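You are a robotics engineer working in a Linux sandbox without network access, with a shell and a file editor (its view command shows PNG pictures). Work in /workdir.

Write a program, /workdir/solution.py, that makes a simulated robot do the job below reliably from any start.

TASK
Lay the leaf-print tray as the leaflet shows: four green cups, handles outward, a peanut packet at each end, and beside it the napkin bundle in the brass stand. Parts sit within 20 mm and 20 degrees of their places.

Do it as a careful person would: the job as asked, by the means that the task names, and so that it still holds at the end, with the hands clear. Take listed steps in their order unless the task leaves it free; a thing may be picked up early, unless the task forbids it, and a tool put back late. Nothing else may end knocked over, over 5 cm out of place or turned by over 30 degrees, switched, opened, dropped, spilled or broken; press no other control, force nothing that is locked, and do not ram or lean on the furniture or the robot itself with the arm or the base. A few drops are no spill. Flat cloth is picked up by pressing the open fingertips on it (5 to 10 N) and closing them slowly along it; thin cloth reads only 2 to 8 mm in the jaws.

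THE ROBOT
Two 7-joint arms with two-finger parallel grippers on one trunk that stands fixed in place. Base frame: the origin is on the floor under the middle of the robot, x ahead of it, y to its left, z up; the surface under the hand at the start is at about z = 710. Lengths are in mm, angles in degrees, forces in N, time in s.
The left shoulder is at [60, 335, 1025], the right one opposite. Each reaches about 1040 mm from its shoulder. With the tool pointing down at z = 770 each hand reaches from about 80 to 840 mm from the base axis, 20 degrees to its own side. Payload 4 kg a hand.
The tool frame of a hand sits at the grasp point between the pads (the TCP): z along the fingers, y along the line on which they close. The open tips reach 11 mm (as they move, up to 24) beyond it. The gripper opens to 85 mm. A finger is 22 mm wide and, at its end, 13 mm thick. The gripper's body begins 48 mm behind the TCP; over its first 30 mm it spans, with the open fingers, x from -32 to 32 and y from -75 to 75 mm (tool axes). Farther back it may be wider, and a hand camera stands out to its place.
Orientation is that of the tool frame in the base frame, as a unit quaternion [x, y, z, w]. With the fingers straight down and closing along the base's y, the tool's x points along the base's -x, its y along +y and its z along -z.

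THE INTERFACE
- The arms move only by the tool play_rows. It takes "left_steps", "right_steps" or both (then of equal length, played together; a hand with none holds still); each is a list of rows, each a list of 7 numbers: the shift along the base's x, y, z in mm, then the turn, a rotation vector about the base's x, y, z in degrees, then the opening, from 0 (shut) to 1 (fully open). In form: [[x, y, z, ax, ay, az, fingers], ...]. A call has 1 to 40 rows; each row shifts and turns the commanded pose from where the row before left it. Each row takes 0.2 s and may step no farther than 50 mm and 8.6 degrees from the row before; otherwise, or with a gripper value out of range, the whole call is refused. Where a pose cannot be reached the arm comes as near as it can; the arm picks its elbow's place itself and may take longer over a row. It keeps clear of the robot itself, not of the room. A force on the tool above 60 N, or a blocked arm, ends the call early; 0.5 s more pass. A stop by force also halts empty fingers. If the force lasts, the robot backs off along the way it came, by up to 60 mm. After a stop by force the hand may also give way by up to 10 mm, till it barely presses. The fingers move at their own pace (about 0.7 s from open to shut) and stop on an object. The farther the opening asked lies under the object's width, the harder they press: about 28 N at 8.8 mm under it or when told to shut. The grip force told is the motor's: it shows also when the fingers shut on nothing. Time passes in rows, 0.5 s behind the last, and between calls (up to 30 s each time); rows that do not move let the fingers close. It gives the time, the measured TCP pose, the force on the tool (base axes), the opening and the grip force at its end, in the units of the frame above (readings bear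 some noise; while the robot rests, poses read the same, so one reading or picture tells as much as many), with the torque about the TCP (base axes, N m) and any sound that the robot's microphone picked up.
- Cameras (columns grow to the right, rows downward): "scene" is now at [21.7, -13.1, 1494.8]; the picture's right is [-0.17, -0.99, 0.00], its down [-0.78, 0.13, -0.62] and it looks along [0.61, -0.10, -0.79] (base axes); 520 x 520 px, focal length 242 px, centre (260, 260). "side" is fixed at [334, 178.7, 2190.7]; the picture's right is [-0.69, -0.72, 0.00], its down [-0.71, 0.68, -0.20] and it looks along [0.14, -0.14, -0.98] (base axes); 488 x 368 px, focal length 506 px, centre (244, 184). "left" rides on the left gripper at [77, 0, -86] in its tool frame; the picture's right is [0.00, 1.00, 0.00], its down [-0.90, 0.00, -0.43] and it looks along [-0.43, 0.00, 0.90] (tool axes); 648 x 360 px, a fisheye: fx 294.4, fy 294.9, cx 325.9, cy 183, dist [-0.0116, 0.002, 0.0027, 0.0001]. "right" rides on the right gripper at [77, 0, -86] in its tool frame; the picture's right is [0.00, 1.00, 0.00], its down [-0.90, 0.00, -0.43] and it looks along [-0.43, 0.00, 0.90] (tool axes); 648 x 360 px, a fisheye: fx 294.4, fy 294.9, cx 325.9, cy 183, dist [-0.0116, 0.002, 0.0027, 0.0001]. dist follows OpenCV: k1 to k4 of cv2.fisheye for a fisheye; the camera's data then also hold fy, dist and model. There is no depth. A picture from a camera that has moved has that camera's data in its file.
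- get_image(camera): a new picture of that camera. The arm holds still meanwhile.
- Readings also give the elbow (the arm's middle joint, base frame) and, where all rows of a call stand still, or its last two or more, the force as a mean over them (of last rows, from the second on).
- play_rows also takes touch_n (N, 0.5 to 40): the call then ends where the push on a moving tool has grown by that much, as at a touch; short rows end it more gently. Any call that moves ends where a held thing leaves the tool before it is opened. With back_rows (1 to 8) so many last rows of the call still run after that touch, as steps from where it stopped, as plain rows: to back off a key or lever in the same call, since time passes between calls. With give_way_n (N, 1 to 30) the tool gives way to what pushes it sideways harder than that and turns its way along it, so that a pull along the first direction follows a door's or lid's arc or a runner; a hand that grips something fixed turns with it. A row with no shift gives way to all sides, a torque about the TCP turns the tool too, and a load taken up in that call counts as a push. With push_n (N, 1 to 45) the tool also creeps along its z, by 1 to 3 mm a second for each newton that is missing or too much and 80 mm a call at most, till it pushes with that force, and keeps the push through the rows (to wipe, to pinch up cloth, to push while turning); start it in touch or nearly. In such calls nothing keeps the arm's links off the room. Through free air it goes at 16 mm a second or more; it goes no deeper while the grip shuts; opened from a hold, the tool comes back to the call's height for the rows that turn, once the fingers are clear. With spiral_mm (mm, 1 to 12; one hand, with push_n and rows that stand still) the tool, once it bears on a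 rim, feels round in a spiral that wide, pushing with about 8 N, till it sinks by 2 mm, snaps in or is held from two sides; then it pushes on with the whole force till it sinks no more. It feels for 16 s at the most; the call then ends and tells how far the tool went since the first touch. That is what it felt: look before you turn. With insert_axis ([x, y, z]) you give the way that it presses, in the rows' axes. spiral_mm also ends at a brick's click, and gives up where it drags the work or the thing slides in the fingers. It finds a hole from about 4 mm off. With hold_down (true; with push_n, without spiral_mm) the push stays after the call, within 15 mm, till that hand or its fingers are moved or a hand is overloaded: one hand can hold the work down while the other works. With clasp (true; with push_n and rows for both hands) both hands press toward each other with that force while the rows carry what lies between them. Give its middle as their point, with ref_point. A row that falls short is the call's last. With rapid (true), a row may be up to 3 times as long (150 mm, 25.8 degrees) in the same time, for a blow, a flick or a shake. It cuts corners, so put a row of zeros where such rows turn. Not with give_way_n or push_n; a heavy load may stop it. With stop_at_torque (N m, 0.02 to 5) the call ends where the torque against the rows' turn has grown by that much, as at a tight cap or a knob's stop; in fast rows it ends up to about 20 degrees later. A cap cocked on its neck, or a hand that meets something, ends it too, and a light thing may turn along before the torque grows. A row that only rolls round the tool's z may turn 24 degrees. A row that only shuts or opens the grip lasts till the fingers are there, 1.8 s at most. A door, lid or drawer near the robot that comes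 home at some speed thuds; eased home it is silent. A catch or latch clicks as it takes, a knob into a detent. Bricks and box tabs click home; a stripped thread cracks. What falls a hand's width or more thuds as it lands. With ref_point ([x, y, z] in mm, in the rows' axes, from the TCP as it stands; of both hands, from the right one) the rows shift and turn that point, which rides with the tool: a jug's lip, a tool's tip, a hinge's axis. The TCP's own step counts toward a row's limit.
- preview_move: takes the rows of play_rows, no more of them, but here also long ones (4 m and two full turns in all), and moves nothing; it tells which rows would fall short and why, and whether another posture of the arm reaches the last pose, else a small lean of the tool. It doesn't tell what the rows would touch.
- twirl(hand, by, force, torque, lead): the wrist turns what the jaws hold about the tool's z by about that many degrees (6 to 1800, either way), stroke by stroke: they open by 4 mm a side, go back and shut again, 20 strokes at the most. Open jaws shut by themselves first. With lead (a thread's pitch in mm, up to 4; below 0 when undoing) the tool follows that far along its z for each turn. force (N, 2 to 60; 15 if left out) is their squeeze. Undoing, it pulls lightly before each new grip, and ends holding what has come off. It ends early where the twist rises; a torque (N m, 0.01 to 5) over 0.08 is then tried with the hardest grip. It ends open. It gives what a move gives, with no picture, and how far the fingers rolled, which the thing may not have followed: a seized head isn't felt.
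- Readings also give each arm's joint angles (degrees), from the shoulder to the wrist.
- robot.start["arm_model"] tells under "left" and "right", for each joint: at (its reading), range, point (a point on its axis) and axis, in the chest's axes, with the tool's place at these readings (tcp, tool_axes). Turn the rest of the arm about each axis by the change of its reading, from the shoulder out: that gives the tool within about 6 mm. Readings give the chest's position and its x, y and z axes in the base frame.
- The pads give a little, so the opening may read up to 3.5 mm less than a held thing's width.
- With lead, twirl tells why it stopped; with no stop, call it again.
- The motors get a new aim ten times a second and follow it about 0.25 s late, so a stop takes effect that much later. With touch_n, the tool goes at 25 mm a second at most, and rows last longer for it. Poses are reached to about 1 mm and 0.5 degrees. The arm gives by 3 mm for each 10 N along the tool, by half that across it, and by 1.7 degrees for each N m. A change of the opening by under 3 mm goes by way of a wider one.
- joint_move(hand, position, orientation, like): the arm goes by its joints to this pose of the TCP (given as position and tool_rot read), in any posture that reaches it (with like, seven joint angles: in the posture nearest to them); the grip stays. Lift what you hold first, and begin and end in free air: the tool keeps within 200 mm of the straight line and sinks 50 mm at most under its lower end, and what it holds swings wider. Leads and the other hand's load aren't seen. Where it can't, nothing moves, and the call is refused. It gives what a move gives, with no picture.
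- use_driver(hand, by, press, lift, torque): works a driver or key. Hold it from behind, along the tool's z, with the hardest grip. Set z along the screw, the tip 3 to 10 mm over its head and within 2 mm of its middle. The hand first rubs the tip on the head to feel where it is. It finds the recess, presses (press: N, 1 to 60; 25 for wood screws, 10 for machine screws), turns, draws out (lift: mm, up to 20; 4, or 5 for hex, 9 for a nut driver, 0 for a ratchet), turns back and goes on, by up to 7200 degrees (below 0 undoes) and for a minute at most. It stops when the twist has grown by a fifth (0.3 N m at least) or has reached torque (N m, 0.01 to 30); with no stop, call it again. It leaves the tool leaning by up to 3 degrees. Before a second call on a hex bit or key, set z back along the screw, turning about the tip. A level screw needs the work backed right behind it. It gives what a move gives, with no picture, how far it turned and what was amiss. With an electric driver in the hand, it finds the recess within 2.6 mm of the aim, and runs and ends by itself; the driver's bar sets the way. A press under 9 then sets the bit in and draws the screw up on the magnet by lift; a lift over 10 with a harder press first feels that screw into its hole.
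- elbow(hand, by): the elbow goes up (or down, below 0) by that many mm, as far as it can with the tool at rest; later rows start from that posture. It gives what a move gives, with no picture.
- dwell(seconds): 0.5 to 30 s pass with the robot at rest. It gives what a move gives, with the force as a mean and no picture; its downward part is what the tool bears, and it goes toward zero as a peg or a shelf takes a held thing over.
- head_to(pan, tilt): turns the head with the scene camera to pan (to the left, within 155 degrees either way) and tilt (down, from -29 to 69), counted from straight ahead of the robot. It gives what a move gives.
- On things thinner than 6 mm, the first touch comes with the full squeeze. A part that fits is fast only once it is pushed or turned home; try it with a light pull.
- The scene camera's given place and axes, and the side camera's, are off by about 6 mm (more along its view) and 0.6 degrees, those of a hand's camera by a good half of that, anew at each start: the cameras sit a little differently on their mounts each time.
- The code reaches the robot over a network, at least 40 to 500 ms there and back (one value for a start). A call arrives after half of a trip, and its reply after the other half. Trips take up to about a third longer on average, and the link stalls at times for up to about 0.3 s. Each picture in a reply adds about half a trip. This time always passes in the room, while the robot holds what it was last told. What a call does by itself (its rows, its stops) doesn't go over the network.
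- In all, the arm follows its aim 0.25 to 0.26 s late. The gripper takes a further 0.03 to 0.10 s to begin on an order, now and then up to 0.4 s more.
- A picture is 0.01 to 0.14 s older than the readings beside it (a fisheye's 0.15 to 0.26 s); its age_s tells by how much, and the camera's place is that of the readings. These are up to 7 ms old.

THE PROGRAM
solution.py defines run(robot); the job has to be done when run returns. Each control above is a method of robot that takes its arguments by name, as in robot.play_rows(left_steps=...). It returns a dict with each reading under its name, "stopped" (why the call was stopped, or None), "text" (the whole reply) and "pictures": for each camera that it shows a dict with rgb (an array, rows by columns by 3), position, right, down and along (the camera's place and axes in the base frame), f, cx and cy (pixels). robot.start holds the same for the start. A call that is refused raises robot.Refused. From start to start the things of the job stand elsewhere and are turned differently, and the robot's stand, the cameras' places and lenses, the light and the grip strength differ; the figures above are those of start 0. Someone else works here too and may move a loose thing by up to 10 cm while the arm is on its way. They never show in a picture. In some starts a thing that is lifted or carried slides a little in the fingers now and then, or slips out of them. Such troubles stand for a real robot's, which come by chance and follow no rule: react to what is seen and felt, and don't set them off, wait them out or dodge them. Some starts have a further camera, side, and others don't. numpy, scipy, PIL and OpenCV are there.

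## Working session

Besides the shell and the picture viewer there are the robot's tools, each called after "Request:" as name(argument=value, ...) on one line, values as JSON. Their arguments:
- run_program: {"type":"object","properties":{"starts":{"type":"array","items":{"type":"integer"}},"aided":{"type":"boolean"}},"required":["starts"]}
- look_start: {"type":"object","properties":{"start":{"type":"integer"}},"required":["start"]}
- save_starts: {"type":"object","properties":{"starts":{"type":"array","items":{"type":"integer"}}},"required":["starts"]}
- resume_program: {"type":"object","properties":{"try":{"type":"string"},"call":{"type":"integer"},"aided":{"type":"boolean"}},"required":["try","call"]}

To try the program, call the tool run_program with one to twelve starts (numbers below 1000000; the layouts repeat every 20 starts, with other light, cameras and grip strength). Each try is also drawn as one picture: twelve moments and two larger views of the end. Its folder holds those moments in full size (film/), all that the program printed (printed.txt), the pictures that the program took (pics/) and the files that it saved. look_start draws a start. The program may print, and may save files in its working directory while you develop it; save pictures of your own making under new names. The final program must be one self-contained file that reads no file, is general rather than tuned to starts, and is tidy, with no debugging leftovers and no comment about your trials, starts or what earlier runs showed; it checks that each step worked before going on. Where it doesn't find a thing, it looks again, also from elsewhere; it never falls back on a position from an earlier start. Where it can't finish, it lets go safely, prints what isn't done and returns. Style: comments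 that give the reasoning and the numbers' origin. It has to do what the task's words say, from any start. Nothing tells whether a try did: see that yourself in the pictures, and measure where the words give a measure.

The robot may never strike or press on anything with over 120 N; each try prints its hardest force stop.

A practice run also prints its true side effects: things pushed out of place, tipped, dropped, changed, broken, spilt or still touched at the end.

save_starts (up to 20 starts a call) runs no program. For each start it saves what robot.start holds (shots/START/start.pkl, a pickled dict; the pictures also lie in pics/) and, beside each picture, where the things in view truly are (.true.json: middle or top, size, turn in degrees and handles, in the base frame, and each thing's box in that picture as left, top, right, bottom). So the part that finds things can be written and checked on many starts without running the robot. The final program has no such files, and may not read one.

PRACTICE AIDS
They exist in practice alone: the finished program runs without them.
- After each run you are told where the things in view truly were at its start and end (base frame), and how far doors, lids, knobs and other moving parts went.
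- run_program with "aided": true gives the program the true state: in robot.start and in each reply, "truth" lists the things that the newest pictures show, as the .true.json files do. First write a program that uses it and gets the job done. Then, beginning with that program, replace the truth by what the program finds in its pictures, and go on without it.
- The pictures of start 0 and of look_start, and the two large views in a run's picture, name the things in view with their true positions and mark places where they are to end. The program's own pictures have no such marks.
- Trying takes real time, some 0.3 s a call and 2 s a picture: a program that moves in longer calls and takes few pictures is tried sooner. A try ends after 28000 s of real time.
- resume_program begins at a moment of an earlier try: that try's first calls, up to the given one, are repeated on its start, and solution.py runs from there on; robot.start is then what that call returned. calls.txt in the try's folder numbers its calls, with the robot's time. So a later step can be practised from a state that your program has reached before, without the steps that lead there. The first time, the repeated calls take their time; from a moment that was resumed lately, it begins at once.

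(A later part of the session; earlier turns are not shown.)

```bash
cd /workdir && wc -l src/*.py dev/wrap.py && cat src/a_head.py src/b_shapes.py
```

```text
   95 src/a_head.py
  163 src/b_shapes.py
  357 src/c_vision.py
  142 src/d_arms.py
  266 src/e_plan.py
  398 src/f_job.py
   79 dev/wrap.py
 1500 total
"""Lays the leaf-print tray as its leaflet shows: cups, stand, napkin bundle, packets.

The hand cameras find the things by fitting the outlines of small shape models to their pictures.
A planner picks a grasp that is in reach and clear of the neighbours both where a part is and where
it is to go; if there is none, the part is first set down on the board, turned as needed. After each
move the program looks again and goes on from what it sees.

Lengths are in mm, angles in degrees. A pose is a 4 x 4 matrix in the base frame.
"""
import functools
import itertools
import math

import cv2
import numpy as np
from scipy.optimize import least_squares
from scipy.spatial.transform import Rotation

# ----------------------------------------------------------------------------------------------
# Poses
# ----------------------------------------------------------------------------------------------

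X, Y, Z = np.eye(3)


def unit(v):
    return v / (np.linalg.norm(v, axis=-1, keepdims=True) + 1e-9)


def ramp(x, zero, one):
    """Rises from 0 at `zero` to 1 at `one`."""
    return np.clip((x - zero) / (one - zero), 0, 1)


def wrap(angle):
    return (angle + 180) % 360 - 180


def turn(rotation_vector):
    return Rotation.from_rotvec(rotation_vector, degrees=True).as_matrix()


def turn_between(a, b):
    """The rotation vector, in base axes, that turns pose a into pose b."""
    return Rotation.from_matrix(b[:3, :3] @ a[:3, :3].T).as_rotvec(degrees=True)


def pose(position=(0, 0, 0), rotation=np.eye(3)):
    T = np.eye(4)
    T[:3, :3], T[:3, 3] = rotation, position
    return T


def shifted(T, by):
    return pose(by) @ T


def apply(T, points):
    return np.asarray(points, float) @ T[:3, :3].T + T[:3, 3]


def local(T, points):
    """Base points in the frame of pose T."""
    return (points - T[:3, 3]) @ T[:3, :3]


def upright(T):
    return pose(T[:3, 3], turn(yaw_of(T) * Z))


def between(a, b, share):
    return pose(a[:3, 3] + share * (b[:3, 3] - a[:3, 3]), turn(share * turn_between(a, b)) @ a[:3, :3])


def yaw_of(T):
    return math.degrees(math.atan2(T[1, 0] - T[0, 1], T[0, 0] + T[1, 1]))


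def tilt_of(T):
    return math.degrees(math.acos(np.clip(T[2, 2], -1, 1)))


def gap(a, b):
    """How far apart two poses are: distance and angle."""
    return np.linalg.norm(a[:3, 3] - b[:3, 3]), np.linalg.norm(turn_between(a, b))


def grid(xs, ys, zs):
    return np.array(list(itertools.product(xs, ys, zs)), float)


def circle(radius, z):
    a = np.radians(np.arange(0, 360, 10))
    return np.c_[radius * np.cos(a), radius * np.sin(a), np.full(len(a), z)]


# ----------------------------------------------------------------------------------------------
# The things. Sizes are measured on the things themselves. Each has its origin in the middle of
# its underside, z up.
# ----------------------------------------------------------------------------------------------

TABLE_Z = 710        # given with the robot; parts are set down by touch, so it need not be exact
BOARD_TOP = 8        # the board's thickness
TRAY_FLOOR = 3       # the tray's floor above its foot, which stands on a 1 mm placemat

# Middle line of a cup's handle, a 6 mm tube on the cup's +x side.
HANDLE = np.array([(29, 0, 51), (35, 0, 52), (40, 0, 50), (44, 0, 46), (46, 0, 38), (45, 0, 30),
                   (41, 0, 24), (35, 0, 19), (28, 0, 17)], float)


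def arch(y):
    """Edge of one of the stand's two plates: half an ellipse on the 3 mm base."""
    a = np.radians(np.arange(0, 181, 12))
    return np.c_[66 * np.cos(a), np.full(len(a), y), 3 + 65 * np.sin(a)]


def rounded(half_x, half_y, radius, z):
    ring = circle(radius, z)
    return ring + np.sign(ring + 1e-6) * (half_x - radius, half_y - radius, 0)


# How a thing looks: convex patches (colour, corner points, normal if it shows from one side only).
# Later patches cover earlier ones.
LOOKS = {
    'cup': [('green', np.r_[circle(26, 3), circle(27.5, 58)], None),
            ('white', circle(29.8, 63), Z)],
    'packet': [('red', np.r_[grid((-57.5, 57.5), (-27, 27), (9.5,)),
                             grid((-36, 36), (-17, 17), (1, 18))], None),
               ('white', np.r_[grid((7, 42), (-26.5, 26.5), (10,)),
                               grid((7, 42), (-14, 14), (17,))], Z)],
    'stand': [('brass', grid((-66, 66), (-19, 19), (0, 3)), None),
              ('brass', np.r_[arch(-12), arch(-9.5)], None),
              ('brass', np.r_[arch(12), arch(9.5)], None)],
    'bundle': [('white', grid((-57.5, 57.5), (-7.5, 7.5), (0, 105)), None),
               ('green', grid((-14, 14), (-7.5, 7.5), (105,)), Z),
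               ('green', grid((-14, 14), (7.5,), (0, 105)), Y),
               ('green', grid((-14, 14), (-7.5,), (0, 105)), -Y)],
    'tray': [('print', rounded(97.5, 172.5, 60, 14.5), None)],
    'board': [('wood', grid((-95, 95), (-265, 265), (BOARD_TOP - 1.5,)), None)],
}
CORNERS = {kind: np.concatenate([p[1] for p in patches]) for kind, patches in LOOKS.items()}
MIDDLE = {kind: (p.min(0) + p.max(0)) / 2 for kind, p in CORNERS.items()}

FLAT = ('tray', 'board')

# The room a thing takes: boxes (lowest corner, highest corner, radius of the upright edges).
SOLIDS = {
    'cup': [((-29, -29, 0), (29, 29, 63), 29), ((25, -4, 14), (49, 4, 55), 0)],
    'packet': [((-57.5, -27, 0), (57.5, 27, 19), 0)],
    'stand': [((-66, -19, 0), (66, 19, 3), 0)] + [
        ((-x, -12, 0), (x, 12, z), 0) for x, z in ((65, 26), (57, 46), (42, 60), (23, 68))],
    'bundle': [((-57.5, -7.5, 0), (57.5, 7.5, 105), 0)],
    # The rails on the board that hold the bundle.
    'board': [((-42, -2, 0), (42, 32, 34), 0)],
    # The hands have no business beyond the placemat's left end, where the 239 mm leaflet leans back
    # on its easel, nor among the tea things farther out on the right.
    'tray': [((x, 222, 0), (300, 650, z), 0) for x, z in ((0, 90), (50, 170), (95, 245))] + [
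        ((-30, -800, 0), (400, -410, 130), 0)],
}


def plan_distance(points, half, radius):
    """How far points lie outside a rounded rectangle about the origin, seen from above."""
    x, y = abs(points[..., 0]) - half[0] + radius, abs(points[..., 1]) - half[1] + radius
    return np.hypot(np.maximum(x, 0), np.maximum(y, 0)) + np.minimum(np.maximum(x, y), 0) - radius


class Thing:
    def __init__(self, kind, T, quality=0.0):
        self.kind, self.T, self.quality = kind, T, quality
        self.handle_known = False

    @property
    def middle(self):
        return apply(self.T, MIDDLE[self.kind])

    @property
    def corners(self):
        return apply(self.T, CORNERS[self.kind])

    def distance(self, points):
        """How far points lie outside the thing; negative inside it."""
        points, least = local(self.T, points), np.inf
        for low, high, radius in SOLIDS[self.kind]:
            p, half = points - np.add(low, high) / 2, np.subtract(high, low) / 2
            side, top = plan_distance(p, half, radius), abs(p[..., 2]) - half[2]
            least = np.minimum(least, np.hypot(np.maximum(side, 0), np.maximum(top, 0))
                               + np.minimum(np.maximum(side, top), 0))
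        return least

    def __repr__(self):
        x, y, z = self.T[:3, 3]
        return (f'{self.kind} at ({x:.0f}, {y:.0f}, {z:.0f}), turned {yaw_of(self.T):.0f}, '
                f'leaning {tilt_of(self.T):.0f}')


# ----------------------------------------------------------------------------------------------
# The hand's shape, in tool axes
# ----------------------------------------------------------------------------------------------

FULL_OPENING = 85
CAMERA = np.array([77., 0, -86])   # the hand camera's place
CAMERA_LEAN = 25.5                 # it looks back at the fingers by this angle


def tip_reach(opening):
    """How far the fingertips reach beyond the TCP: they swing on 57.5 mm links, from 11 to 24."""
    return math.sqrt(57.5 ** 2 - (opening / 2 - 5.5) ** 2) - 33


def finger_blocks(opening):
    """Convex blocks, each given by its corners, that hold the fingers and their links.

    The sizes come from touching a known edge with the hand at several openings. The first two
    blocks are the fingers themselves.
    """
    y, z = opening / 2, tip_reach(opening)
    link_z = -1.5 - 0.22 * opening - 0.0018 * opening ** 2
    one = [grid((-11, 11), (y, y + 13), (z - 37, z)),                # the finger
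           grid((-19, 19), (y + 1, y + 17), (z - 52, z - 37)),       # its knuckle
           np.stack([grid((-19, 19), (5, 21), (-80,)),               # the inner link
                     grid((-19, 19), (y + 1, y + 16), (z - 42,))], 1).reshape(-1, 3),
           grid((-6, 6), (y + 17, y + 37.5), (-93, link_z))]         # the outer link
    return [block * (1, side, 1) for block in one for side in (1, -1)]


BODY_BLOCKS = [grid((-32, 32), (-24, 24), (-62, -48)),      # palm
               grid((-32, 32), (-42, 42), (-82, -62)),
               grid((-54, 40), (-42, 42), (-142, -82)),     # motor
               grid((40, 98), (-22, 22), (-125, -80)),      # camera
               grid((40, 82), (-46, 46), (-165, -138)),     # its bracket
               grid((-42, 42), (-42, 42), (-300, -142))]    # wrist


def skin(block, spacing):
    """Points all over the faces of a block that is given by its eight corners."""
    corners = block.reshape(2, 2, 2, 3)
    sizes = [np.linalg.norm(np.diff(corners, axis=axis), axis=-1).max() for axis in range(3)]
    shares = grid(*(np.linspace(0, 1, math.ceil(size / spacing) + 1) for size in sizes))
    shares = shares[(shares % 1 == 0).any(1)]
    weights = np.stack([1 - shares, shares], -1)
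    return np.einsum('ni,nj,nk,ijkl->nl', weights[:, 0], weights[:, 1], weights[:, 2], corners)


@functools.cache
def hand_points(opening, with_fingers=True):
    """Points on a hand that is open by so much."""
    return np.concatenate([skin(block, 10) for block in finger_blocks(opening)[0 if with_fingers else 2:]]
                          + [skin(block, 20) for block in BODY_BLOCKS])


@functools.cache
def part_points(kind):
    """Points on a part."""
    points = [skin(grid(*zip(low, high)), 10) for low, high, radius in SOLIDS[kind] if not radius]
    points += [circle(radius, z) for low, high, radius in SOLIDS[kind] if radius
               for z in np.linspace(low[2], high[2], 5)]
    return np.concatenate(points)
```

```bash
cd /workdir && cat src/c_vision.py
```

```text
# ----------------------------------------------------------------------------------------------
# Seeing
# ----------------------------------------------------------------------------------------------

SEEN = 0.37          # a thing's outline matches by 0.45 to 0.8 where it is, by under 0.3 elsewhere
STILL_SEEN = 0.22    # a weaker match will do for a thing that shows where it is known to be
HANDLE_SEEN = 0.15   # a handle in view scores 0.2 to 0.7


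def white_of(rgb):
    """The placemat's colour, as the reference for white: it is the largest pale area in view."""
    pixels = rgb.reshape(-1, 3)
    paleness = pixels.min(1)
    return np.median(pixels[paleness >= np.percentile(paleness, 96)], 0) + 1.0


def colour_maps(rgb):
    """How well each pixel fits each colour, 0 to 1.

    The limits lie between the colours as measured on the things, against the placemat's white.
    As (log red/green, log blue/green): table (0.42, -0.66), board (0.31, -0.44), china and paper
    (0.1, -0.15), green glaze (-0.2, -0.5), packet (1.1, -0.3). Brass differs from wood in its hue
    (0 red, 1 yellow): wood stays under 0.55, and brass is over 0.6 unless it is very deep in colour.
    """
    smooth = cv2.GaussianBlur(rgb, (0, 0), 0.7) + 0.005
    (r, g, blue), log = np.moveaxis(smooth, 2, 0), np.log(smooth)
    a, b, light = log[..., 0] - log[..., 1], log[..., 2] - log[..., 1], log.max(2)
    red = ramp(a, 0.6, 0.8) * ramp(b, -0.75, -0.55) * ramp(light, -1.1, -0.8)
    hue, depth = (g - blue) / np.maximum(r - blue, 0.001), 1 - blue / r
    brass = ramp(hue + 0.15 * ramp(depth, 0.75, 1), 0.54, 0.62) * ramp(hue, 1.05, 0.95) * ramp(depth, 0.25, 0.4)
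    return {
        'white': ramp(b - a, -0.58, -0.42) * ramp(a, -0.2, -0.1) * ramp(light, -1.9, -1.5),
        'green': ramp(a + 0.4 * b, -0.04, -0.14) * ramp(a, 0.14, 0.04) * ramp(light, -2.5, -2.1),
        'glaze': ramp(a + 0.4 * b, -0.1, -0.25) * ramp(a, 0.02, -0.15) * ramp(log[..., 1], -1.5, -0.7),
        'red': red,
        'brass': brass,
        'wood': ramp(a, 0.1, 0.2) * ramp(light, -1.0, -0.5) * (1 - red) * (1 - brass),
        'print': 1 - ramp(b, -0.16, -0.08) * ramp(light, -0.9, -0.6),
    }


class View:
    """A hand camera's picture, with its colours and its fisheye geometry."""

    def __init__(self, picture, white, mount_error, tool, opening):
        self.picture = picture
        self.centre = np.array([picture['cx'], picture['cy']])
        self.focal = np.array([picture['f'], picture['fy']])
        self.mount(mount_error)
        self.rgb = (picture['rgb'] / white).astype(np.float32)
        self.colours = colour_maps(self.rgb)
        # The lens shows nothing beyond 325 px from the centre, and the fingers hide their part.
        self.clear = np.zeros(self.rgb.shape[:2], np.uint8)
        cv2.circle(self.clear, tuple(self.centre.astype(int)), 312, 1, -1)
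        self.clear[[0, 1, -2, -1]] = 0
        palm_and_links = [grid((-16, 16), (-30, 30), (-70, -48))] + [
            grid((-9, 9), (60 * side, 75 * side), (-93, -33)) for side in (1, -1)]
        for block in finger_blocks(opening) + palm_and_links:
            self.blot(self.clear, apply(tool, block), 5)

    def mount(self, error):
        """Places the camera, given its mount's error: shift and turn in its own axes."""
        axes = np.array([self.picture[k] for k in ('right', 'down', 'along')]).T
        self.origin = self.picture['position'] + axes @ error[:3]
        self.axes = axes @ turn(error[3:])

    def distortion(self, angle):
        return np.polyval([*self.picture['dist'][::-1], 1], angle ** 2)

    def project(self, points):
        p = (points - self.origin) @ self.axes
        off = np.hypot(p[..., 0], p[..., 1]) + 1e-9
        angle = np.arctan2(off, p[..., 2])
        return self.centre + self.focal * p[..., :2] * (angle * self.distortion(angle) / off)[..., None]

    def rays(self, pixels):
        q = (pixels - self.centre) / self.focal
        off = angle = np.linalg.norm(q, axis=-1, keepdims=True) + 1e-9
        for _ in range(5):
            angle = off / self.distortion(angle)
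        return np.concatenate([q / off * np.sin(angle), np.cos(angle)], -1) @ self.axes.T

    def blot(self, mask, points, margin):
        hull = cv2.convexHull(np.clip(self.project(points), -2000, 2000).round().astype(np.int32))
        cv2.fillConvexPoly(mask, hull, 0)
        cv2.polylines(mask, [hull], True, 0, 2 * margin)

    def clear_for(self, thing, others):
        """Where `thing` can show: the clear part of the picture less what stands before it."""
        mask = self.clear.copy()
        distance = np.linalg.norm(thing.middle - self.origin)
        for other in others:
            nearer = np.linalg.norm(other.middle - self.origin) < distance
            itself = other.kind == thing.kind and np.linalg.norm(other.middle - thing.middle) < 25
            if not itself and other.kind not in FLAT and (nearer or thing.kind in FLAT):
                self.blot(mask, other.corners, 2)
        return mask


def sample(image, pixels):
    """The image's values at a two-dimensional array of pixel places; 0 outside it."""
    return cv2.remap(image, pixels.astype(np.float32), None, cv2.INTER_LINEAR)


def plan_points(centre, half, step, z):
    """A level grid of points about `centre`; its rows run along x, its columns along y."""
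    x, y = (c + np.arange(-h, h + 1, step) for c, h in zip(centre, half))
    return np.stack(np.broadcast_arrays(x[:, None], y[None], z), -1).astype(float)


def calibrate(views, tray):
    """The error of a camera's mount, from the tray's print seen with the hand turned differently.

    The pictures are laid onto the tray's floor, where corners of the print are easy to follow from
    one to the next. The mount is right when all rays to a corner meet in one point. Returns None
    if too few corners are found.
    """
    level = TABLE_Z + 1 + TRAY_FLOOR
    floor = plan_points(tray.T[:2, 3], (130, 210), 1, level)
    plans = []
    for view in views:
        grey = np.log(sample(view.rgb[..., 1], view.project(floor)) + 0.05)
        detail = cv2.GaussianBlur(grey, (0, 0), 1) - cv2.GaussianBlur(grey, (0, 0), 6)
        plans.append(np.clip(128 + 110 * detail, 0, 255).astype(np.uint8))
    corners = cv2.goodFeaturesToTrack(plans[0], 500, 0.03, 6)
    pixels, seen = [], []
    for view, plan in zip(views, plans):
        there, found, _ = cv2.calcOpticalFlowPyrLK(plans[0], plan, corners, None, maxLevel=2)
        back = cv2.calcOpticalFlowPyrLK(plan, plans[0], there, None, maxLevel=2)[0]
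        pixels.append(view.project(floor[0, 0] + there[:, 0, 1:] * X + there[:, 0, :1] * Y))
        seen.append((found[:, 0] > 0) & (np.linalg.norm(back - corners, axis=2)[:, 0] < 0.3)
                    & (np.linalg.norm(there - corners, axis=2)[:, 0] < 15)
                    & (sample(cv2.erode(view.clear, np.ones((15, 15))), pixels[-1][None])[0] > 0))
    keep = np.sum(seen, 0) >= 3
    if keep.sum() < 30:
        return None
    pixels, seen = np.array(pixels)[:, keep], np.array(seen)[:, keep]
    places = floor[0, 0] + corners[keep, 0, 1:] * X + corners[keep, 0, :1] * Y
    on_floor = plan_distance(local(tray.T, places), (97.5, 172.5), 60) < -30

    def misses(error):
        for view in views:
            view.mount(error)
        rays = np.array([view.rays(p) for view, p in zip(views, pixels)])
        across = (np.eye(3) - rays[..., None] * rays[..., None, :]) * seen[..., None, None]
        pulls = sum(m @ view.origin for m, view in zip(across, views))
        points = np.linalg.solve(across.sum(0), pulls[..., None])[..., 0]
        miss = np.array([view.project(points) for view in views]) - pixels
        # Rays alone tell little about a shift along the view; the floor's known height does. The
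        # last terms say that the error is about as small as stated: 3 mm and 0.3 degrees.
        return np.r_[miss[seen].ravel(), 0.1 * (points[on_floor, 2] - level), error[:3] / 10, error[3:]]

    error = least_squares(misses, np.zeros(6), loss='cauchy', f_scale=0.3).x
    misses(error)
    return error


def outlines(thing, view):
    """Yields the outline of each patch as the camera sees it: colour, points, outward normals."""
    ahead = unit(unit(thing.corners - view.origin).sum(0))
    side = unit(np.cross(ahead, (0.6, 0.8, 0)))
    axes = np.array([side, np.cross(ahead, side), ahead]).T
    distance = np.linalg.norm(thing.middle - view.origin)

    def flat(points):
        p = (points - view.origin) @ axes
        return (p[:, :2] / np.maximum(p[:, 2:], 1) * distance).astype(np.float32)

    shown = []
    for colour, corners, normal in LOOKS[thing.kind]:
        corners = apply(thing.T, corners)
        if normal is None or thing.T[:3, :3] @ normal @ unit(view.origin - corners.mean(0)) > 0.12:
            hull = corners[cv2.convexHull(flat(corners), returnPoints=False)[:, 0]]
            # Each edge spans a plane with the camera; the patch lies on one side of all of them.
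            normals = unit(np.cross(hull - view.origin, np.roll(hull, -1, 0) - hull))
            normals *= np.sign(normals @ (view.origin - hull.mean(0)))[:, None]
            shown.append((colour, hull, normals))
    for i, (colour, hull, normals) in enumerate(shown):
        edges = np.roll(hull, -1, 0) - hull
        lengths = np.linalg.norm(np.roll(flat(hull), -1, 0) - flat(hull), axis=1) + 1e-6
        ends = np.cumsum(lengths)
        at = np.linspace(0, ends[-1], int(np.clip(ends[-1] / 3, 12, 200)), endpoint=False)
        edge = np.searchsorted(ends, at)
        points = hull[edge] + edges[edge] * (1 - (ends[edge] - at) / lengths[edge])[:, None]
        free = np.ones(len(points), bool)
        for j, (other_colour, _, planes) in enumerate(shown):
            if j > i or (j < i and other_colour == colour):
                free &= ((points - view.origin) @ planes.T).max(1) > 1
        if free.any():
            yield colour, points[free], normals[edge][free]


def edges_near(view, mask, colour, points, normals, reach):
    """Colour edges on short lines across an outline: their offsets in px and their strengths.

    An edge counts if the patch's colour lies inside it, and more so if it does not lie outside.
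    """
    start = view.project(points)
    per_mm = view.project(points + normals) - start
    scale = np.linalg.norm(per_mm, axis=1)
    steps = np.arange(-reach - 2, reach + 3)
    line = start[:, None] + (per_mm / scale[:, None])[:, None] * steps[:, None]
    rgb, fits, clear = (sample(image, line) for image in (view.rgb, view.colours[colour], mask))
    change = np.linalg.norm(rgb[:, 2:] - rgb[:, :-2], axis=2)
    before, here, after = change[:, :-2], change[:, 1:-1], change[:, 2:]
    offsets = steps[2:-2] + np.clip((after - before) / (2 * (2 * here - before - after) + 1e-6), -1, 1)
    contrast = np.tanh(here / (0.25 * np.linalg.norm(rgb[:, 2:-2], axis=2) + 0.03))
    strengths = (contrast * (here >= before) * (here > after) * clear[:, 2:-2]
                 * fits[:, :-4] * (1 - 0.75 * fits[:, 4:]))
    return offsets, strengths, scale, clear[:, reach + 2] > 0


def match(thing, view, mask):
    """The share of the outline that can show in this view, and the share of that which does."""
    found, shows = [np.zeros(0)], [np.zeros(0, bool)]
    for colour, points, normals in outlines(thing, view):
        offsets, strengths, scale, clear = edges_near(view, mask, colour, points, normals, 6)
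        slack = 1 + scale[:, None]   # a pixel for the picture and a millimetre for the model
        found.append((strengths * np.exp(-0.5 * (offsets / slack) ** 2)).max(1))
        shows.append(clear)
    found, shows = np.concatenate(found), np.concatenate(shows)
    return shows.sum() / max(len(shows), 1), found[shows].sum() / max(shows.sum(), 1)


def fit(thing, views, others, doubt, search=8, axes=np.eye(3)):
    """Moves a thing's model until its outlines lie on the colour edges of the views.

    `doubt` says how far the first guess may be off: along and about the given axes. The edges are
    sought within `search` mm at first and then ever nearer, so that the pose is found from afar
    but ends up resting on the right edges alone. Returns a new Thing, with its match as quality.
    """
    views = [view for view in views if sample(view.clear, view.project(thing.corners)[None]).any()] or views[:1]
    masks = [view.clear_for(thing, others) for view in views]
    now = Thing(thing.kind, thing.T)
    axes = np.kron(np.eye(2), axes)
    stiffness = axes @ np.diag(6 / np.square(doubt)) @ axes.T   # 6: neighbouring edge points err together
    for width in np.geomspace(search, 1.0, 8):
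        middle = now.middle
        normal_matrix = stiffness.copy()
        pull = stiffness @ np.r_[thing.middle - middle, turn_between(now.T, thing.T)]
        for view, mask in zip(views, masks):
            pixels = max(width * view.focal[0] / np.linalg.norm(middle - view.origin), 1.2)
            for colour, points, normals in outlines(now, view):
                offsets, strengths, scale, _ = edges_near(view, mask, colour, points, normals,
                                                          int(2.5 * pixels) + 1)
                odds = strengths ** 2 * np.exp(-0.5 * (offsets / pixels) ** 2)
                total = odds.sum(1)
                miss = (odds * offsets).sum(1) / (total + 1e-9) / scale
                weight = total / (total + 0.15) * np.minimum(scale, 1.5) ** 2 / width
                rates = np.c_[normals, np.radians(np.cross(points - middle, normals))]
                normal_matrix += rates.T @ (rates * weight[:, None])
                pull += rates.T @ (miss * weight)
        step = np.linalg.solve(normal_matrix, pull)
        now.T = pose(middle + step[:3], turn(step[3:])) @ shifted(now.T, -middle)
    shares, matches = np.array([match(now, view, mask) for view, mask in zip(views, masks)]).T
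    # Too little in view is no evidence: it takes a third of an outline at least.
    now.quality = shares @ matches / max(shares.sum(), 0.35)
    return now


def handle_scores(cup, views, others, angles):
    """The evidence that a bar of green glaze stands out from a cup, for each of several turns of it."""
    turns = cup.T[:3, :3] @ turn(angles[:, None] * Z)
    points = cup.T[:3, 3] + HANDLE[1:-1] @ turns.transpose(0, 2, 1)
    along = unit(HANDLE[2:] - HANDLE[:-2]) @ turns.transpose(0, 2, 1)
    score, shown = np.zeros(len(angles)), np.zeros(len(angles))
    for view in views:
        sight = unit(view.origin - points)
        way = local(cup.T, points + sight * np.arange(4, 90, 4)[:, None, None, None])
        hidden = ((np.hypot(way[..., 0], way[..., 1]) < 30) & (way[..., 2] < 64)).any(0)
        across, sideways = np.cross(along, sight), turns[:, None, :, 1]
        across = unit(across + 0.3 * sideways * np.sign((across * sideways).sum(2, keepdims=True)))
        pixels = view.project(points)
        glaze = sample(view.colours['glaze'], pixels)
        flanks = [sample(view.colours['glaze'], view.project(points + side * across)) for side in (-6, 6)]
        weight = ~hidden * sample(view.clear_for(cup, others), pixels) * (np.arange(7, 0, -1) / 4)
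        weight *= np.linalg.norm(view.project(points + across) - pixels, axis=2)   # near views tell more
        bar = glaze - 0.5 * np.maximum(*flanks) - 0.3 * np.minimum(*flanks)
        score += (weight * (bar - 0.3 * (1 - sample(view.colours['green'], pixels)))).mean(1)
        shown += weight.mean(1)
    return score / (shown + 0.5)


def find_handle(cup, views, others):
    """Turns a cup about its axis to where its handle shows. A known one stays unless it is seen elsewhere."""
    angles = np.arange(-180, 180, 3.0)
    score = handle_scores(cup, views, others, angles)
    score = (np.roll(score, 1) + 2 * score + np.roll(score, -1)) / 4
    best = np.argmax(score + 0.25 * cup.handle_known * np.exp(-(angles / 25) ** 2))
    if score[best] > HANDLE_SEEN or not cup.handle_known:
        cup.T = cup.T @ pose(rotation=turn(angles[best] * Z))
        cup.handle_known = score[best] > HANDLE_SEEN


def refine(thing, views, others):
    """Fits a rough guess. A thing is taken to stand level unless it clearly fits better leaning."""
    level = (10, 10, 3, 0.01, 0.01, 10)
    if thing.kind in FLAT:
        return fit(fit(thing, views, others, (30, 30, 1, 0.01, 0.01, 8), 20), views, others, level)
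    for _ in range(2):
        thing = fit(thing, views, others, (10, 10, 5, 12, 12, 15))
        if thing.quality < SEEN / 2:
            return thing
    standing = fit(Thing(thing.kind, upright(thing.T)), views, others, level, 5)
    return standing if tilt_of(thing.T) < 5 or standing.quality > 0.85 * thing.quality else thing


# How each kind of thing may rest, as a turn from upright.
RESTS = {'cup': [0 * X], 'packet': [0 * X], 'stand': [0 * X], 'bundle': [0 * X], 'tray': [0 * X], 'board': [0 * X]}


def guesses(kind, rest, views, centre, count):
    """Likely poses of a thing that rests in the given way, from its colours seen from above.

    The pictures are laid onto the level of the thing's top and searched with a stencil of it.
    """
    step = 8 if kind in FLAT else 3
    lying = turn(rest)
    corners, middle = CORNERS[kind] @ lying.T, MIDDLE[kind] @ lying.T
    lift = TABLE_Z + (0 if kind in FLAT else BOARD_TOP - 2 - corners[:, 2].min())
    level = lift + (middle[2] if kind == 'stand' else corners[:, 2].max())
    points = plan_points(centre, (420, 600), step, level)
    patches = [(colour, c @ lying.T - middle) for colour, c, normal in LOOKS[kind]
               if normal is None or (lying @ normal)[2] > 0.5]
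    pixels = [view.project(points) for view in views]
    clear = [sample(view.clear, p) for view, p in zip(views, pixels)]
    plans = {colour: sum(sample(view.colours[colour], p) * c for view, p, c in zip(views, pixels, clear))
             / np.maximum(sum(clear), 1).astype(np.float32) for colour, _ in patches}
    half = int(np.linalg.norm((corners - middle)[:, :2], axis=1).max() / step) + 4
    upright_cup = kind == 'cup' and not rest.any()
    yaws = [0] if upright_cup else range(-90, 90, 5) if kind in FLAT else range(-180, 180, 12)
    scores = []
    for yaw in yaws:
        labels = np.zeros((2 * half + 1, 2 * half + 1), np.uint8)
        for colour, c in patches:
            cells = (c @ turn(yaw * Z).T)[:, 1::-1] / step + half
            cv2.fillConvexPoly(labels, cv2.convexHull(cells.round().astype(np.int32)),
                               1 + list(plans).index(colour))
        score = 0
        for label in np.unique(labels)[1:]:
            inside = labels == label
            outside = (cv2.dilate(inside.astype(np.uint8), np.ones((7, 7))) > 0) & ~inside
            stencil = inside / inside.sum() - 0.7 * outside / outside.sum()
            score = score + cv2.filter2D(list(plans.values())[label - 1], -1, stencil)
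        if upright_cup:   # its green wall shows beside its white mouth
            score *= ramp(cv2.filter2D(plans['green'], -1, outside / outside.sum()), -0.02, 0.08)
        scores.append(score)
    best, which = np.max(scores, 0), np.argmax(scores, 0)
    for _ in range(count):
        i, j = np.unravel_index(best.argmax(), best.shape)
        if best[i, j] < 0.12:
            return
        spin = turn(yaws[which[i, j]] * Z)
        origin = points[i, j] - spin @ middle
        yield Thing(kind, pose((origin[0], origin[1], lift), spin @ lying), best[i, j])
        cv2.circle(best, (int(j), int(i)), 30 // step, -1, -1)
```

```bash
cd /workdir && cat src/d_arms.py src/e_plan.py
```

```text
# ----------------------------------------------------------------------------------------------
# The arms
# ----------------------------------------------------------------------------------------------

SIDES = {'left': 1, 'right': -1}
# Link lengths from the arm model: shoulder to elbow, elbow to wrist, wrist to TCP.
UPPER_ARM, FOREARM, HAND = 420.8, 314.4, 309.5
# The wrist can be 243 to 735 mm from the shoulder; the elbow is kept off both its ends.
NEAR, FAR = 270, 722


def shoulder(hand):
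    return np.array([60, 335 * SIDES[hand], 1025.0])


def pointing(bearing, pitch):
    """The tool's axes when it leans `pitch` from straight down toward `bearing`, camera on top."""
    return turn(bearing * Z) @ turn(-pitch * Y) @ np.diag([1., -1, -1])


def postures(hand, tools):
    """Joint angles with the elbow straight up, for an array of tool poses, and the arm's stretch.

    The wrist has two solutions; they come along the first axis, joint 6 positive, then negative.
    """
    to_wrist = tools[..., :3, 3] - HAND * tools[..., :3, 2] - shoulder(hand)
    stretch = np.linalg.norm(to_wrist, axis=-1)
    d = np.clip(stretch, UPPER_ARM - FOREARM + 1, UPPER_ARM + FOREARM - 1)
    bearing = np.arctan2(to_wrist[..., 1], to_wrist[..., 0])
    lift = (np.arccos(to_wrist[..., 2] / stretch)
            - np.arccos((UPPER_ARM ** 2 + d ** 2 - FOREARM ** 2) / (2 * UPPER_ARM * d)))
    bend = np.pi - np.arccos((UPPER_ARM ** 2 + FOREARM ** 2 - d ** 2) / (2 * UPPER_ARM * FOREARM))
    forearm = Rotation.from_euler('ZY', np.c_[bearing.ravel(), (lift + bend).ravel()]).as_matrix()
    m = np.swapaxes(forearm.reshape(d.shape + (3, 3)), -1, -2) @ tools[..., :3, :3] * (-1, -1, 1)
    side, solutions = SIDES[hand], []
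    for s in (1, -1):
        solutions.append(np.stack([
            -side * bearing, lift, 0 * lift, bend,
            side * np.arctan2(s * m[..., 1, 2], s * m[..., 0, 2]),
            s * np.arccos(np.clip(m[..., 2, 2], -1, 1)),
            side * np.arctan2(s * m[..., 2, 1], -s * m[..., 2, 0])], -1))
    return np.degrees(solutions), stretch


def strain(hand, paths):
    """How awkward paths of tool poses (path, step, 4, 4) are for an arm; infinite out of reach.

    Also returns the posture to begin each in. Along a path the wrist either keeps to one of its
    solutions or bends straight through from one to the other.
    """
    joints, stretch = postures(hand, paths)
    straight = np.where(abs(joints[0, ..., 4:5]) <= 90, joints[0], joints[1])
    joints = np.concatenate([joints, straight[None]])
    roll, bend, twist = joints[..., 4], joints[..., 5], joints[..., 6]
    swing = (abs(np.diff(roll)) + abs(np.diff(twist))).max(-1, initial=0)
    cost = (ramp(np.maximum(abs(roll), abs(twist)), 110, 170).max(-1) + ramp(swing, 40, 120)
            + ramp(abs(bend), 90, 112).max(-1) + ramp(stretch, FAR - 30, FAR).max(-1)
            + ramp(stretch, NEAR + 80, NEAR).max(-1) + 0.2 * abs(roll).mean(-1) / 90)
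    # The wrist's joints end at 175, 117 and 175 degrees.
    limits = ((abs(roll) > 168) | (abs(bend) > 112) | (abs(twist) > 168) | (abs(joints[..., 0]) > 100)
              | (stretch < NEAR) | (stretch > FAR)).any(-1) | (swing > 170)
    cost[limits] = np.inf
    which = cost.argmin(0)
    return cost.min(0), joints[which, np.arange(len(paths)), 0]


def rows_between(a, b, opening, step):
    """Rows along the straight way from pose a to b, eased at both ends so that nothing swings."""
    shift, rotation = b[:3, 3] - a[:3, 3], turn_between(a, b)
    # A row may turn 8.6 degrees; slow rows turn slowly too.
    count = max(np.linalg.norm(shift) / step, np.linalg.norm(rotation) / min(7, step))
    shares = np.ones(max(1, math.ceil(count)))
    if step > 10:
        shares = np.r_[0.25, 0.6, shares[1:], 0.6, 0.25]
    return [[*map(float, shift * s), *map(float, rotation * s), opening / FULL_OPENING]
            for s in shares / shares.sum()]


class Arms:
    """Moves the arms and keeps their latest readings."""

    def __init__(self, robot):
        self.robot = robot
        self.readings = robot.start
        self.opening = dict.fromkeys(SIDES, FULL_OPENING)   # as last ordered
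        self.holding = False                                # only one hand works at a time

    def tool(self, hand):
        return pose(self.readings[hand + '_position'],
                    Rotation.from_quat(self.readings[hand + '_tool_rot']).as_matrix())

    def width(self, hand):
        return self.readings[hand + '_gripper_width']

    def play(self, hand, rows, **options):
        """Plays rows, 40 to a call. Returns why they were stopped, or None."""
        for first in range(0, len(rows), 40):
            self.readings = self.robot.play_rows(**{hand + '_steps': rows[first:first + 40]}, **options)
            if self.readings['stopped']:
                self.holding &= 'left the tool' not in self.readings['stopped']
                return self.readings['stopped']
        return None

    def still(self, hand, count):
        return [[0.0] * 6 + [self.opening[hand] / FULL_OPENING]] * count

    def go(self, hand, *way, step=35):
        """Moves straight from pose to pose and lets the arm settle. Returns why it stopped, or None."""
        rows = []
        for a, b in zip((self.tool(hand),) + way, way):
            rows += rows_between(a, b, self.opening[hand], step)
        return self.play(hand, rows + self.still(hand, 2))

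    def feel(self, hand, target, force, step):
        """Moves slowly toward a pose; stops at a touch. Returns why it stopped, or None."""
        rows = rows_between(self.tool(hand), target, self.opening[hand], step)
        return self.play(hand, rows, touch_n=force)

    def can_follow(self, hand, way):
        """Whether the arm, from its present posture, reaches every pose on a way."""
        rows = []
        for a, b in zip([self.tool(hand)] + way, way):
            rows.append([*map(float, b[:3, 3] - a[:3, 3]), *map(float, turn_between(a, b)), 1.0])
        return 'fall short' not in self.robot.preview_move(**{hand + '_steps': rows})['text']

    def swing(self, hand, target, posture=None):
        """Takes an empty hand to a pose in free air by its joints, in a known good posture."""
        if posture is None:
            posture = strain(hand, target[None, None])[1][0]
        try:
            self.readings = self.robot.joint_move(
                hand=hand, position=target[:3, 3].tolist(), like=posture.tolist(),
                orientation=Rotation.from_matrix(target[:3, :3]).as_quat().tolist())
        except self.robot.Refused:
            return False
        return not self.readings['stopped']

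    def set_fingers(self, hand, opening):
        self.opening[hand] = float(np.clip(opening, 0, FULL_OPENING))
        return self.play(hand, self.still(hand, 3))


# ----------------------------------------------------------------------------------------------
# Planning
# ----------------------------------------------------------------------------------------------

SAFE_Z = TABLE_Z + 215   # a joint move may sink 50 mm; from here it stays well over the bundle
# The stand waits so close beside the bundle that a hand round both its plates would hit the bundle.
# It is taken by one plate, with a 13 mm finger in the middle of its 19 mm slot.
GRIP_WIDTH = {'cup': 58, 'packet': 54, 'stand': 2.5, 'bundle': 15}
# How far the fingers may be open round each part, the narrowest first.
OPENINGS = {'cup': range(68, 83, 2), 'packet': range(64, 79, 2), 'stand': [9], 'bundle': range(25, 40, 2)}


@functools.cache
def grasps(kind):
    """The tool poses, in a part's own frame, that can hold it, and a cost for each.

    The fingers always close level. Steep, deep and central grasps cost least; the others are there
    for far places, which the hand reaches only when it leans, and for narrow ones.
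    """
    width, pitches = GRIP_WIDTH[kind], (-15, 0, 12, 24, 33, 42, 50, 58)
    # Each contact: a point between the pads, how far the fingertips pass it, and the cost of that.
    if kind == 'cup':
        contacts = [((0, 0, 59), depth, cost) for depth, cost in ((24, 0), (16, 0.3))]
    elif kind == 'packet':
        contacts = [((x, 0, z), None, (x / 36) ** 2 / 2 + cost) for x in (-36, -24, -12, 0, 12, 24, 36)
                    for z, cost in ((2.5, 0), (5.5, 1))]
    elif kind == 'stand':
        contacts = [((x, y, 3 + 65 * math.sqrt(1 - (x / 66) ** 2)), depth, (x / 30) ** 2 + cost)
                    for x in (-24, -12, 0, 12, 24) for y in (-10.75, 10.75)
                    for depth, cost in ((28, 0), (21, 0.4))]
    else:
        contacts = [((x, 0, 105), 28, (x / 30) ** 2) for x in (-30, -15, 0, 15)]
    tools, costs = [], []
    for bearing, pitch, (point, depth, cost) in itertools.product(
            range(0, 360, 15 if kind == 'cup' else 180), pitches, contacts):
        axes = pointing(bearing, pitch)
        if depth is None:   # on a flat packet the point is the pads' lowest corner
            tcp = point + 11 * np.sign(pitch) * axes[:, 0] - tip_reach(width) * axes[:, 2]
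        else:
            tcp = point + (depth - tip_reach(width)) * axes[:, 2]
        tools.append(pose(tcp, axes))
        costs.append(cost + (pitch / 60) ** 2 / 2)
    tools, costs = np.array(tools), np.array(costs)
    own = Thing(kind, pose()).distance(carried(tools, hand_points(OPENINGS[kind][0], kind != 'stand'))).min(1)
    return tools[own > 3], costs[own > 3]


def carried(poses, points):
    """The same points at each of several poses."""
    return points @ np.swapaxes(poses[:, :3, :3], 1, 2) + poses[:, None, :3, 3]


def at_height(tools, z):
    tools = tools.copy()
    tools[..., 2, 3] = z
    return tools


class Scene:
    """What is known of the table."""

    def __init__(self):
        self.tray = self.board = None
        self.parts = []

    @property
    def things(self):
        return [thing for thing in (self.tray, self.board, *self.parts) if thing]

    def of_kind(self, kind):
        return [part for part in self.parts if part.kind == kind]

    def in_stand(self, bundle):
        """Whether the bundle stands in the stand's slot, down on its base and near its middle."""
        return any((abs(local(stand.T, bundle.T[:3, 3]) - 3 * Z) < (12, 7, 7)).all() and tilt_of(bundle.T) < 12
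                   for stand in self.of_kind('stand'))

    def ground(self, points):
        """The height of the table, the board or the tray under each point."""
        board = plan_distance(local(self.board.T, points), (95, 265), 0)
        tray = plan_distance(local(self.tray.T, points), (97.5, 172.5), 60)
        # The tray's floor curves up over its last 23 mm to a rim 14 mm higher.
        return TABLE_Z + np.maximum(BOARD_TOP * ramp(board, 3, 1),
                                    (1 + TRAY_FLOOR + 14 * ramp(tray, -23, 0) ** 1.5) * ramp(tray, 4, 2))

    def room(self, points, without, ground=4):
        """The least distance of each row of points from all things but those in `without`.

        Heights are known better than places, so height over the ground counts `ground` times.
        """
        least = np.full(points.shape[:-1], 99.0)
        low = points[..., 2] < TABLE_Z + 50
        if ground:
            least[low] = ground * (points[low][:, 2] - self.ground(points[low]))
        for thing in self.things:
            near = points[..., 2] < TABLE_Z + 30 + max(high[2] for _, high, _ in SOLIDS[thing.kind])
            if thing.kind != 'tray':
                near &= abs(points[..., 0] - thing.T[0, 3]) < 140
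                near &= abs(points[..., 1] - thing.T[1, 3]) < 140
            if thing not in without:
                least[near] = np.minimum(least[near], thing.distance(points[near]))
        return least.min(-1)

    def hand_room(self, part, tools, opening=None):
        """The room round a hand at each of several poses: open, and shut on the part."""
        points = np.r_[hand_points(opening or OPENINGS[part.kind][0]), *finger_blocks(GRIP_WIDTH[part.kind])]
        return self.room(carried(tools, points), [part])

    def resting(self, kind, T):
        """Pose T, moved up or down till the part rests on the ground."""
        points = apply(T, part_points(kind))
        return shifted(T, Z * (self.ground(points) - points[:, 2]).max())

    def free_spots(self, part):
        """The roomiest places on the board to set a part down."""
        spots = apply(self.board.T, grid(range(-45, 46, 15), range(-210, 211, 15), (BOARD_TOP,)))
        room = self.room(spots[:, None] + 10 * Z, [part], ground=0)
        worth = np.minimum(room, 95) - 0.05 * np.linalg.norm(spots - part.T[:3, 3], axis=1)
        while worth.max() > 25:
            spot = spots[worth.argmax()]
            yield spot
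            worth[np.linalg.norm(spots - spot, axis=1) < 70] = 0


class Move:
    """One pick and place: which hand takes the part how, and where it sets it down."""

    def __init__(self, part, start, goal, hand, index, posture, cost):
        self.part, self.start, self.goal, self.hand = part, start, goal, hand
        self.index, self.posture, self.cost = index, posture, cost
        self.grasp = grasps(part.kind)[0][index]


def cheapest(moves):
    return min(filter(None, moves), key=lambda move: move.cost, default=None)


class Planner:
    """Finds moves. The hand comes and goes straight up and down, so only its lowest poses can be tight."""

    def __init__(self, scene, hand_costs):
        self.scene, self.hand_costs = scene, hand_costs
        self.failed = []   # moves that did not work out
        self.least_room = 2

    def tightness(self, part, T, wanted=True):
        """A cost for each grasp of a part at pose T, infinite if the hand has too little room."""
        tools = T @ grasps(part.kind)[0]
        wanted = wanted & (tools[:, 2, 2] < -0.4)
        room = np.full(len(tools), -99.0)
        room[wanted] = self.scene.hand_room(part, tools[wanted])
        return np.where(room > self.least_room, 3 * (np.maximum(12 - room, 0) / 10) ** 2, np.inf)

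    def is_free(self, part, T, margin):
        """Whether a part would have room at pose T. The stand and the bundle belong together."""
        without = [part] + (self.scene.of_kind('stand') if part.kind == 'bundle' else [])
        return self.scene.room(apply(T, part_points(part.kind)), without, ground=0) > margin

    def move(self, part, start, goal, costs):
        """The best move from start to goal, given what each grasp costs at the two ends."""
        tools, own_costs = grasps(part.kind)
        indices = np.flatnonzero(np.isfinite(costs))
        if not len(indices):
            return None
        way = [start] + [shifted(between(start, goal, s), 90 * Z) for s in np.linspace(0, 1, 7)] + [goal]
        paths = np.array(way) @ tools[indices, None]
        paths = np.concatenate([at_height(paths[:, :1], SAFE_Z), paths, at_height(paths[:, -1:], SAFE_Z)], 1)
        moves = []
        for hand, hand_cost in self.hand_costs.items():
            total, posture = strain(hand, paths)
            total += hand_cost + (costs + own_costs)[indices]
            for old in self.failed:
                if old.hand == hand and old.part.kind == part.kind and gap(old.start, start)[0] < 15:
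                    total += 2 * (np.linalg.norm(tools[indices, :3, :3] - old.grasp[:3, :3], axis=(1, 2)) < 0.1)
            best = total.argmin()
            if np.isfinite(total[best]):
                moves.append(Move(part, start, goal, hand, indices[best], posture[best], total[best]))
        return cheapest(moves)

    def plan(self, parts, goals):
        """The first move of the best way to bring one of the parts to one of the goals (pose, cost)."""
        plans = []
        for part in parts:
            pick = self.tightness(part, part.T)
            ends = [(T, cost + self.tightness(part, T)) for T, cost in goals if self.is_free(part, T, 3)]
            plans.append((part, pick, ends))
        best = cheapest(self.move(part, part.T, T, pick + end) for part, pick, ends in plans for T, end in ends)
        # A second grasp costs as much as a rather tight or strained direct move.
        if not best or best.cost > 4.5:
            best = cheapest([best] + [self.regrasp(*plan) for plan in plans])
        return best

    def stops(self, part):
        """For each free spot, the poses in which a part could be set down there."""
        if part.kind == 'bundle':   # it stands safely only between its rails
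            yield [self.scene.board.T @ pose((0, 15, BOARD_TOP), turn(yaw * Z)) for yaw in (0, 180)]
            return
        for spot in itertools.islice(self.scene.free_spots(part), 4):
            poses = (pose(spot, turn(yaw * Z)) for yaw in range(0, 360, 20))
            yield [T for T in poses if self.is_free(part, T, 15)]

    def regrasp(self, part, pick, ends):
        """The best move to a stop on the board from which the part can go on to a goal."""
        ends = sorted(ends, key=lambda end: np.min(end[1]))[:4]
        wanted = np.isfinite([pick] + [end for _, end in ends]).any(0)
        best = None
        for poses in self.stops(part) if ends else ():
            for stop in poses:
                there = self.tightness(part, stop, wanted)
                first = self.move(part, part.T, stop, pick + there)
                second = first and cheapest(self.move(part, stop, T, there + end) for T, end in ends)
                if second:
                    first.cost += second.cost + 2
                    best = cheapest([best, first])
            if best and best.cost < 5:
                break
        return best

    def aside(self, part):
        """The best move that takes a part out of the way."""
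        pick = self.tightness(part, part.T)
        return cheapest(self.move(part, part.T, T, pick + self.tightness(part, T, np.isfinite(pick)))
                        for poses in self.stops(part) for T in poses if gap(T, part.T)[0] > 70)

    def carry(self, move):
        """The tool's poses over the start and over the goal, as low as leaves 14 mm of room between."""
        part, width = move.part, GRIP_WIDTH[move.part.kind]
        load = np.r_[hand_points(width), local(move.grasp, part_points(part.kind))]
        ways = [at_height(np.array([move.start, move.goal]), TABLE_Z + height) @ move.grasp
                for height in range(40, 170, 10)]
        rooms = [self.scene.room(carried(np.array([between(*way, s) for s in np.linspace(0, 1, 25)]), load),
                                 [part], ground=1).min() for way in ways]
        return ways[np.minimum(rooms, 14).argmax()]


# The places, measured on the leaflet's picture from above, in the tray's frame: x across the tray,
# away from the robot, and y along it, to the left. They come in the leaflet's order; the far cups
# go first so that the hand need not reach over the near ones.
STEPS = [('cup', [(42, 39, 0), (42, -39, 0)]),
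         ('cup', [(-42, 39, 180), (-42, -39, 180)]),
         ('stand', [(0, -264, 0)]),
         ('bundle', [(0, -264, 0)]),
         ('packet', [(0, 114, 0), (0, -114, 0)])]


def place_pose(scene, kind, place):
    x, y, yaw = place
    return scene.resting(kind, upright(scene.tray.T) @ pose((x, y, 0), turn(yaw * Z)))


def goals_for(scene, kind, place):
    """The poses (pose, cost) in which a part may be let go at a place."""
    if kind == 'bundle':
        stand = scene.of_kind('stand')[0]
        return [(upright(stand.T) @ pose(3 * Z, turn(yaw * Z)), 0) for yaw in (0, 180)]
    T = place_pose(scene, kind, place)
    if kind == 'stand':
        return [(T @ pose(rotation=turn(yaw * Z)), 0) for yaw in (0, 180)]
    if kind == 'packet':
        # The hand's outer links stand out over the cups. Tipping the packet a little away from
        # them lifts the links clear; let go, it settles by a few millimetres.
        poses = [shifted(scene.resting(kind, T @ pose(rotation=turn(-np.sign(place[1]) * tip * X))), lift * Z)
                 for tip, lift in ((0, 0), (8, 2), (15, 3), (15, 7), (21, 5), (21, 10))]
        return [(goal, (goal[2, 3] - T[2, 3]) / 10) for goal in poses]
    return [(T, 0)]
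```

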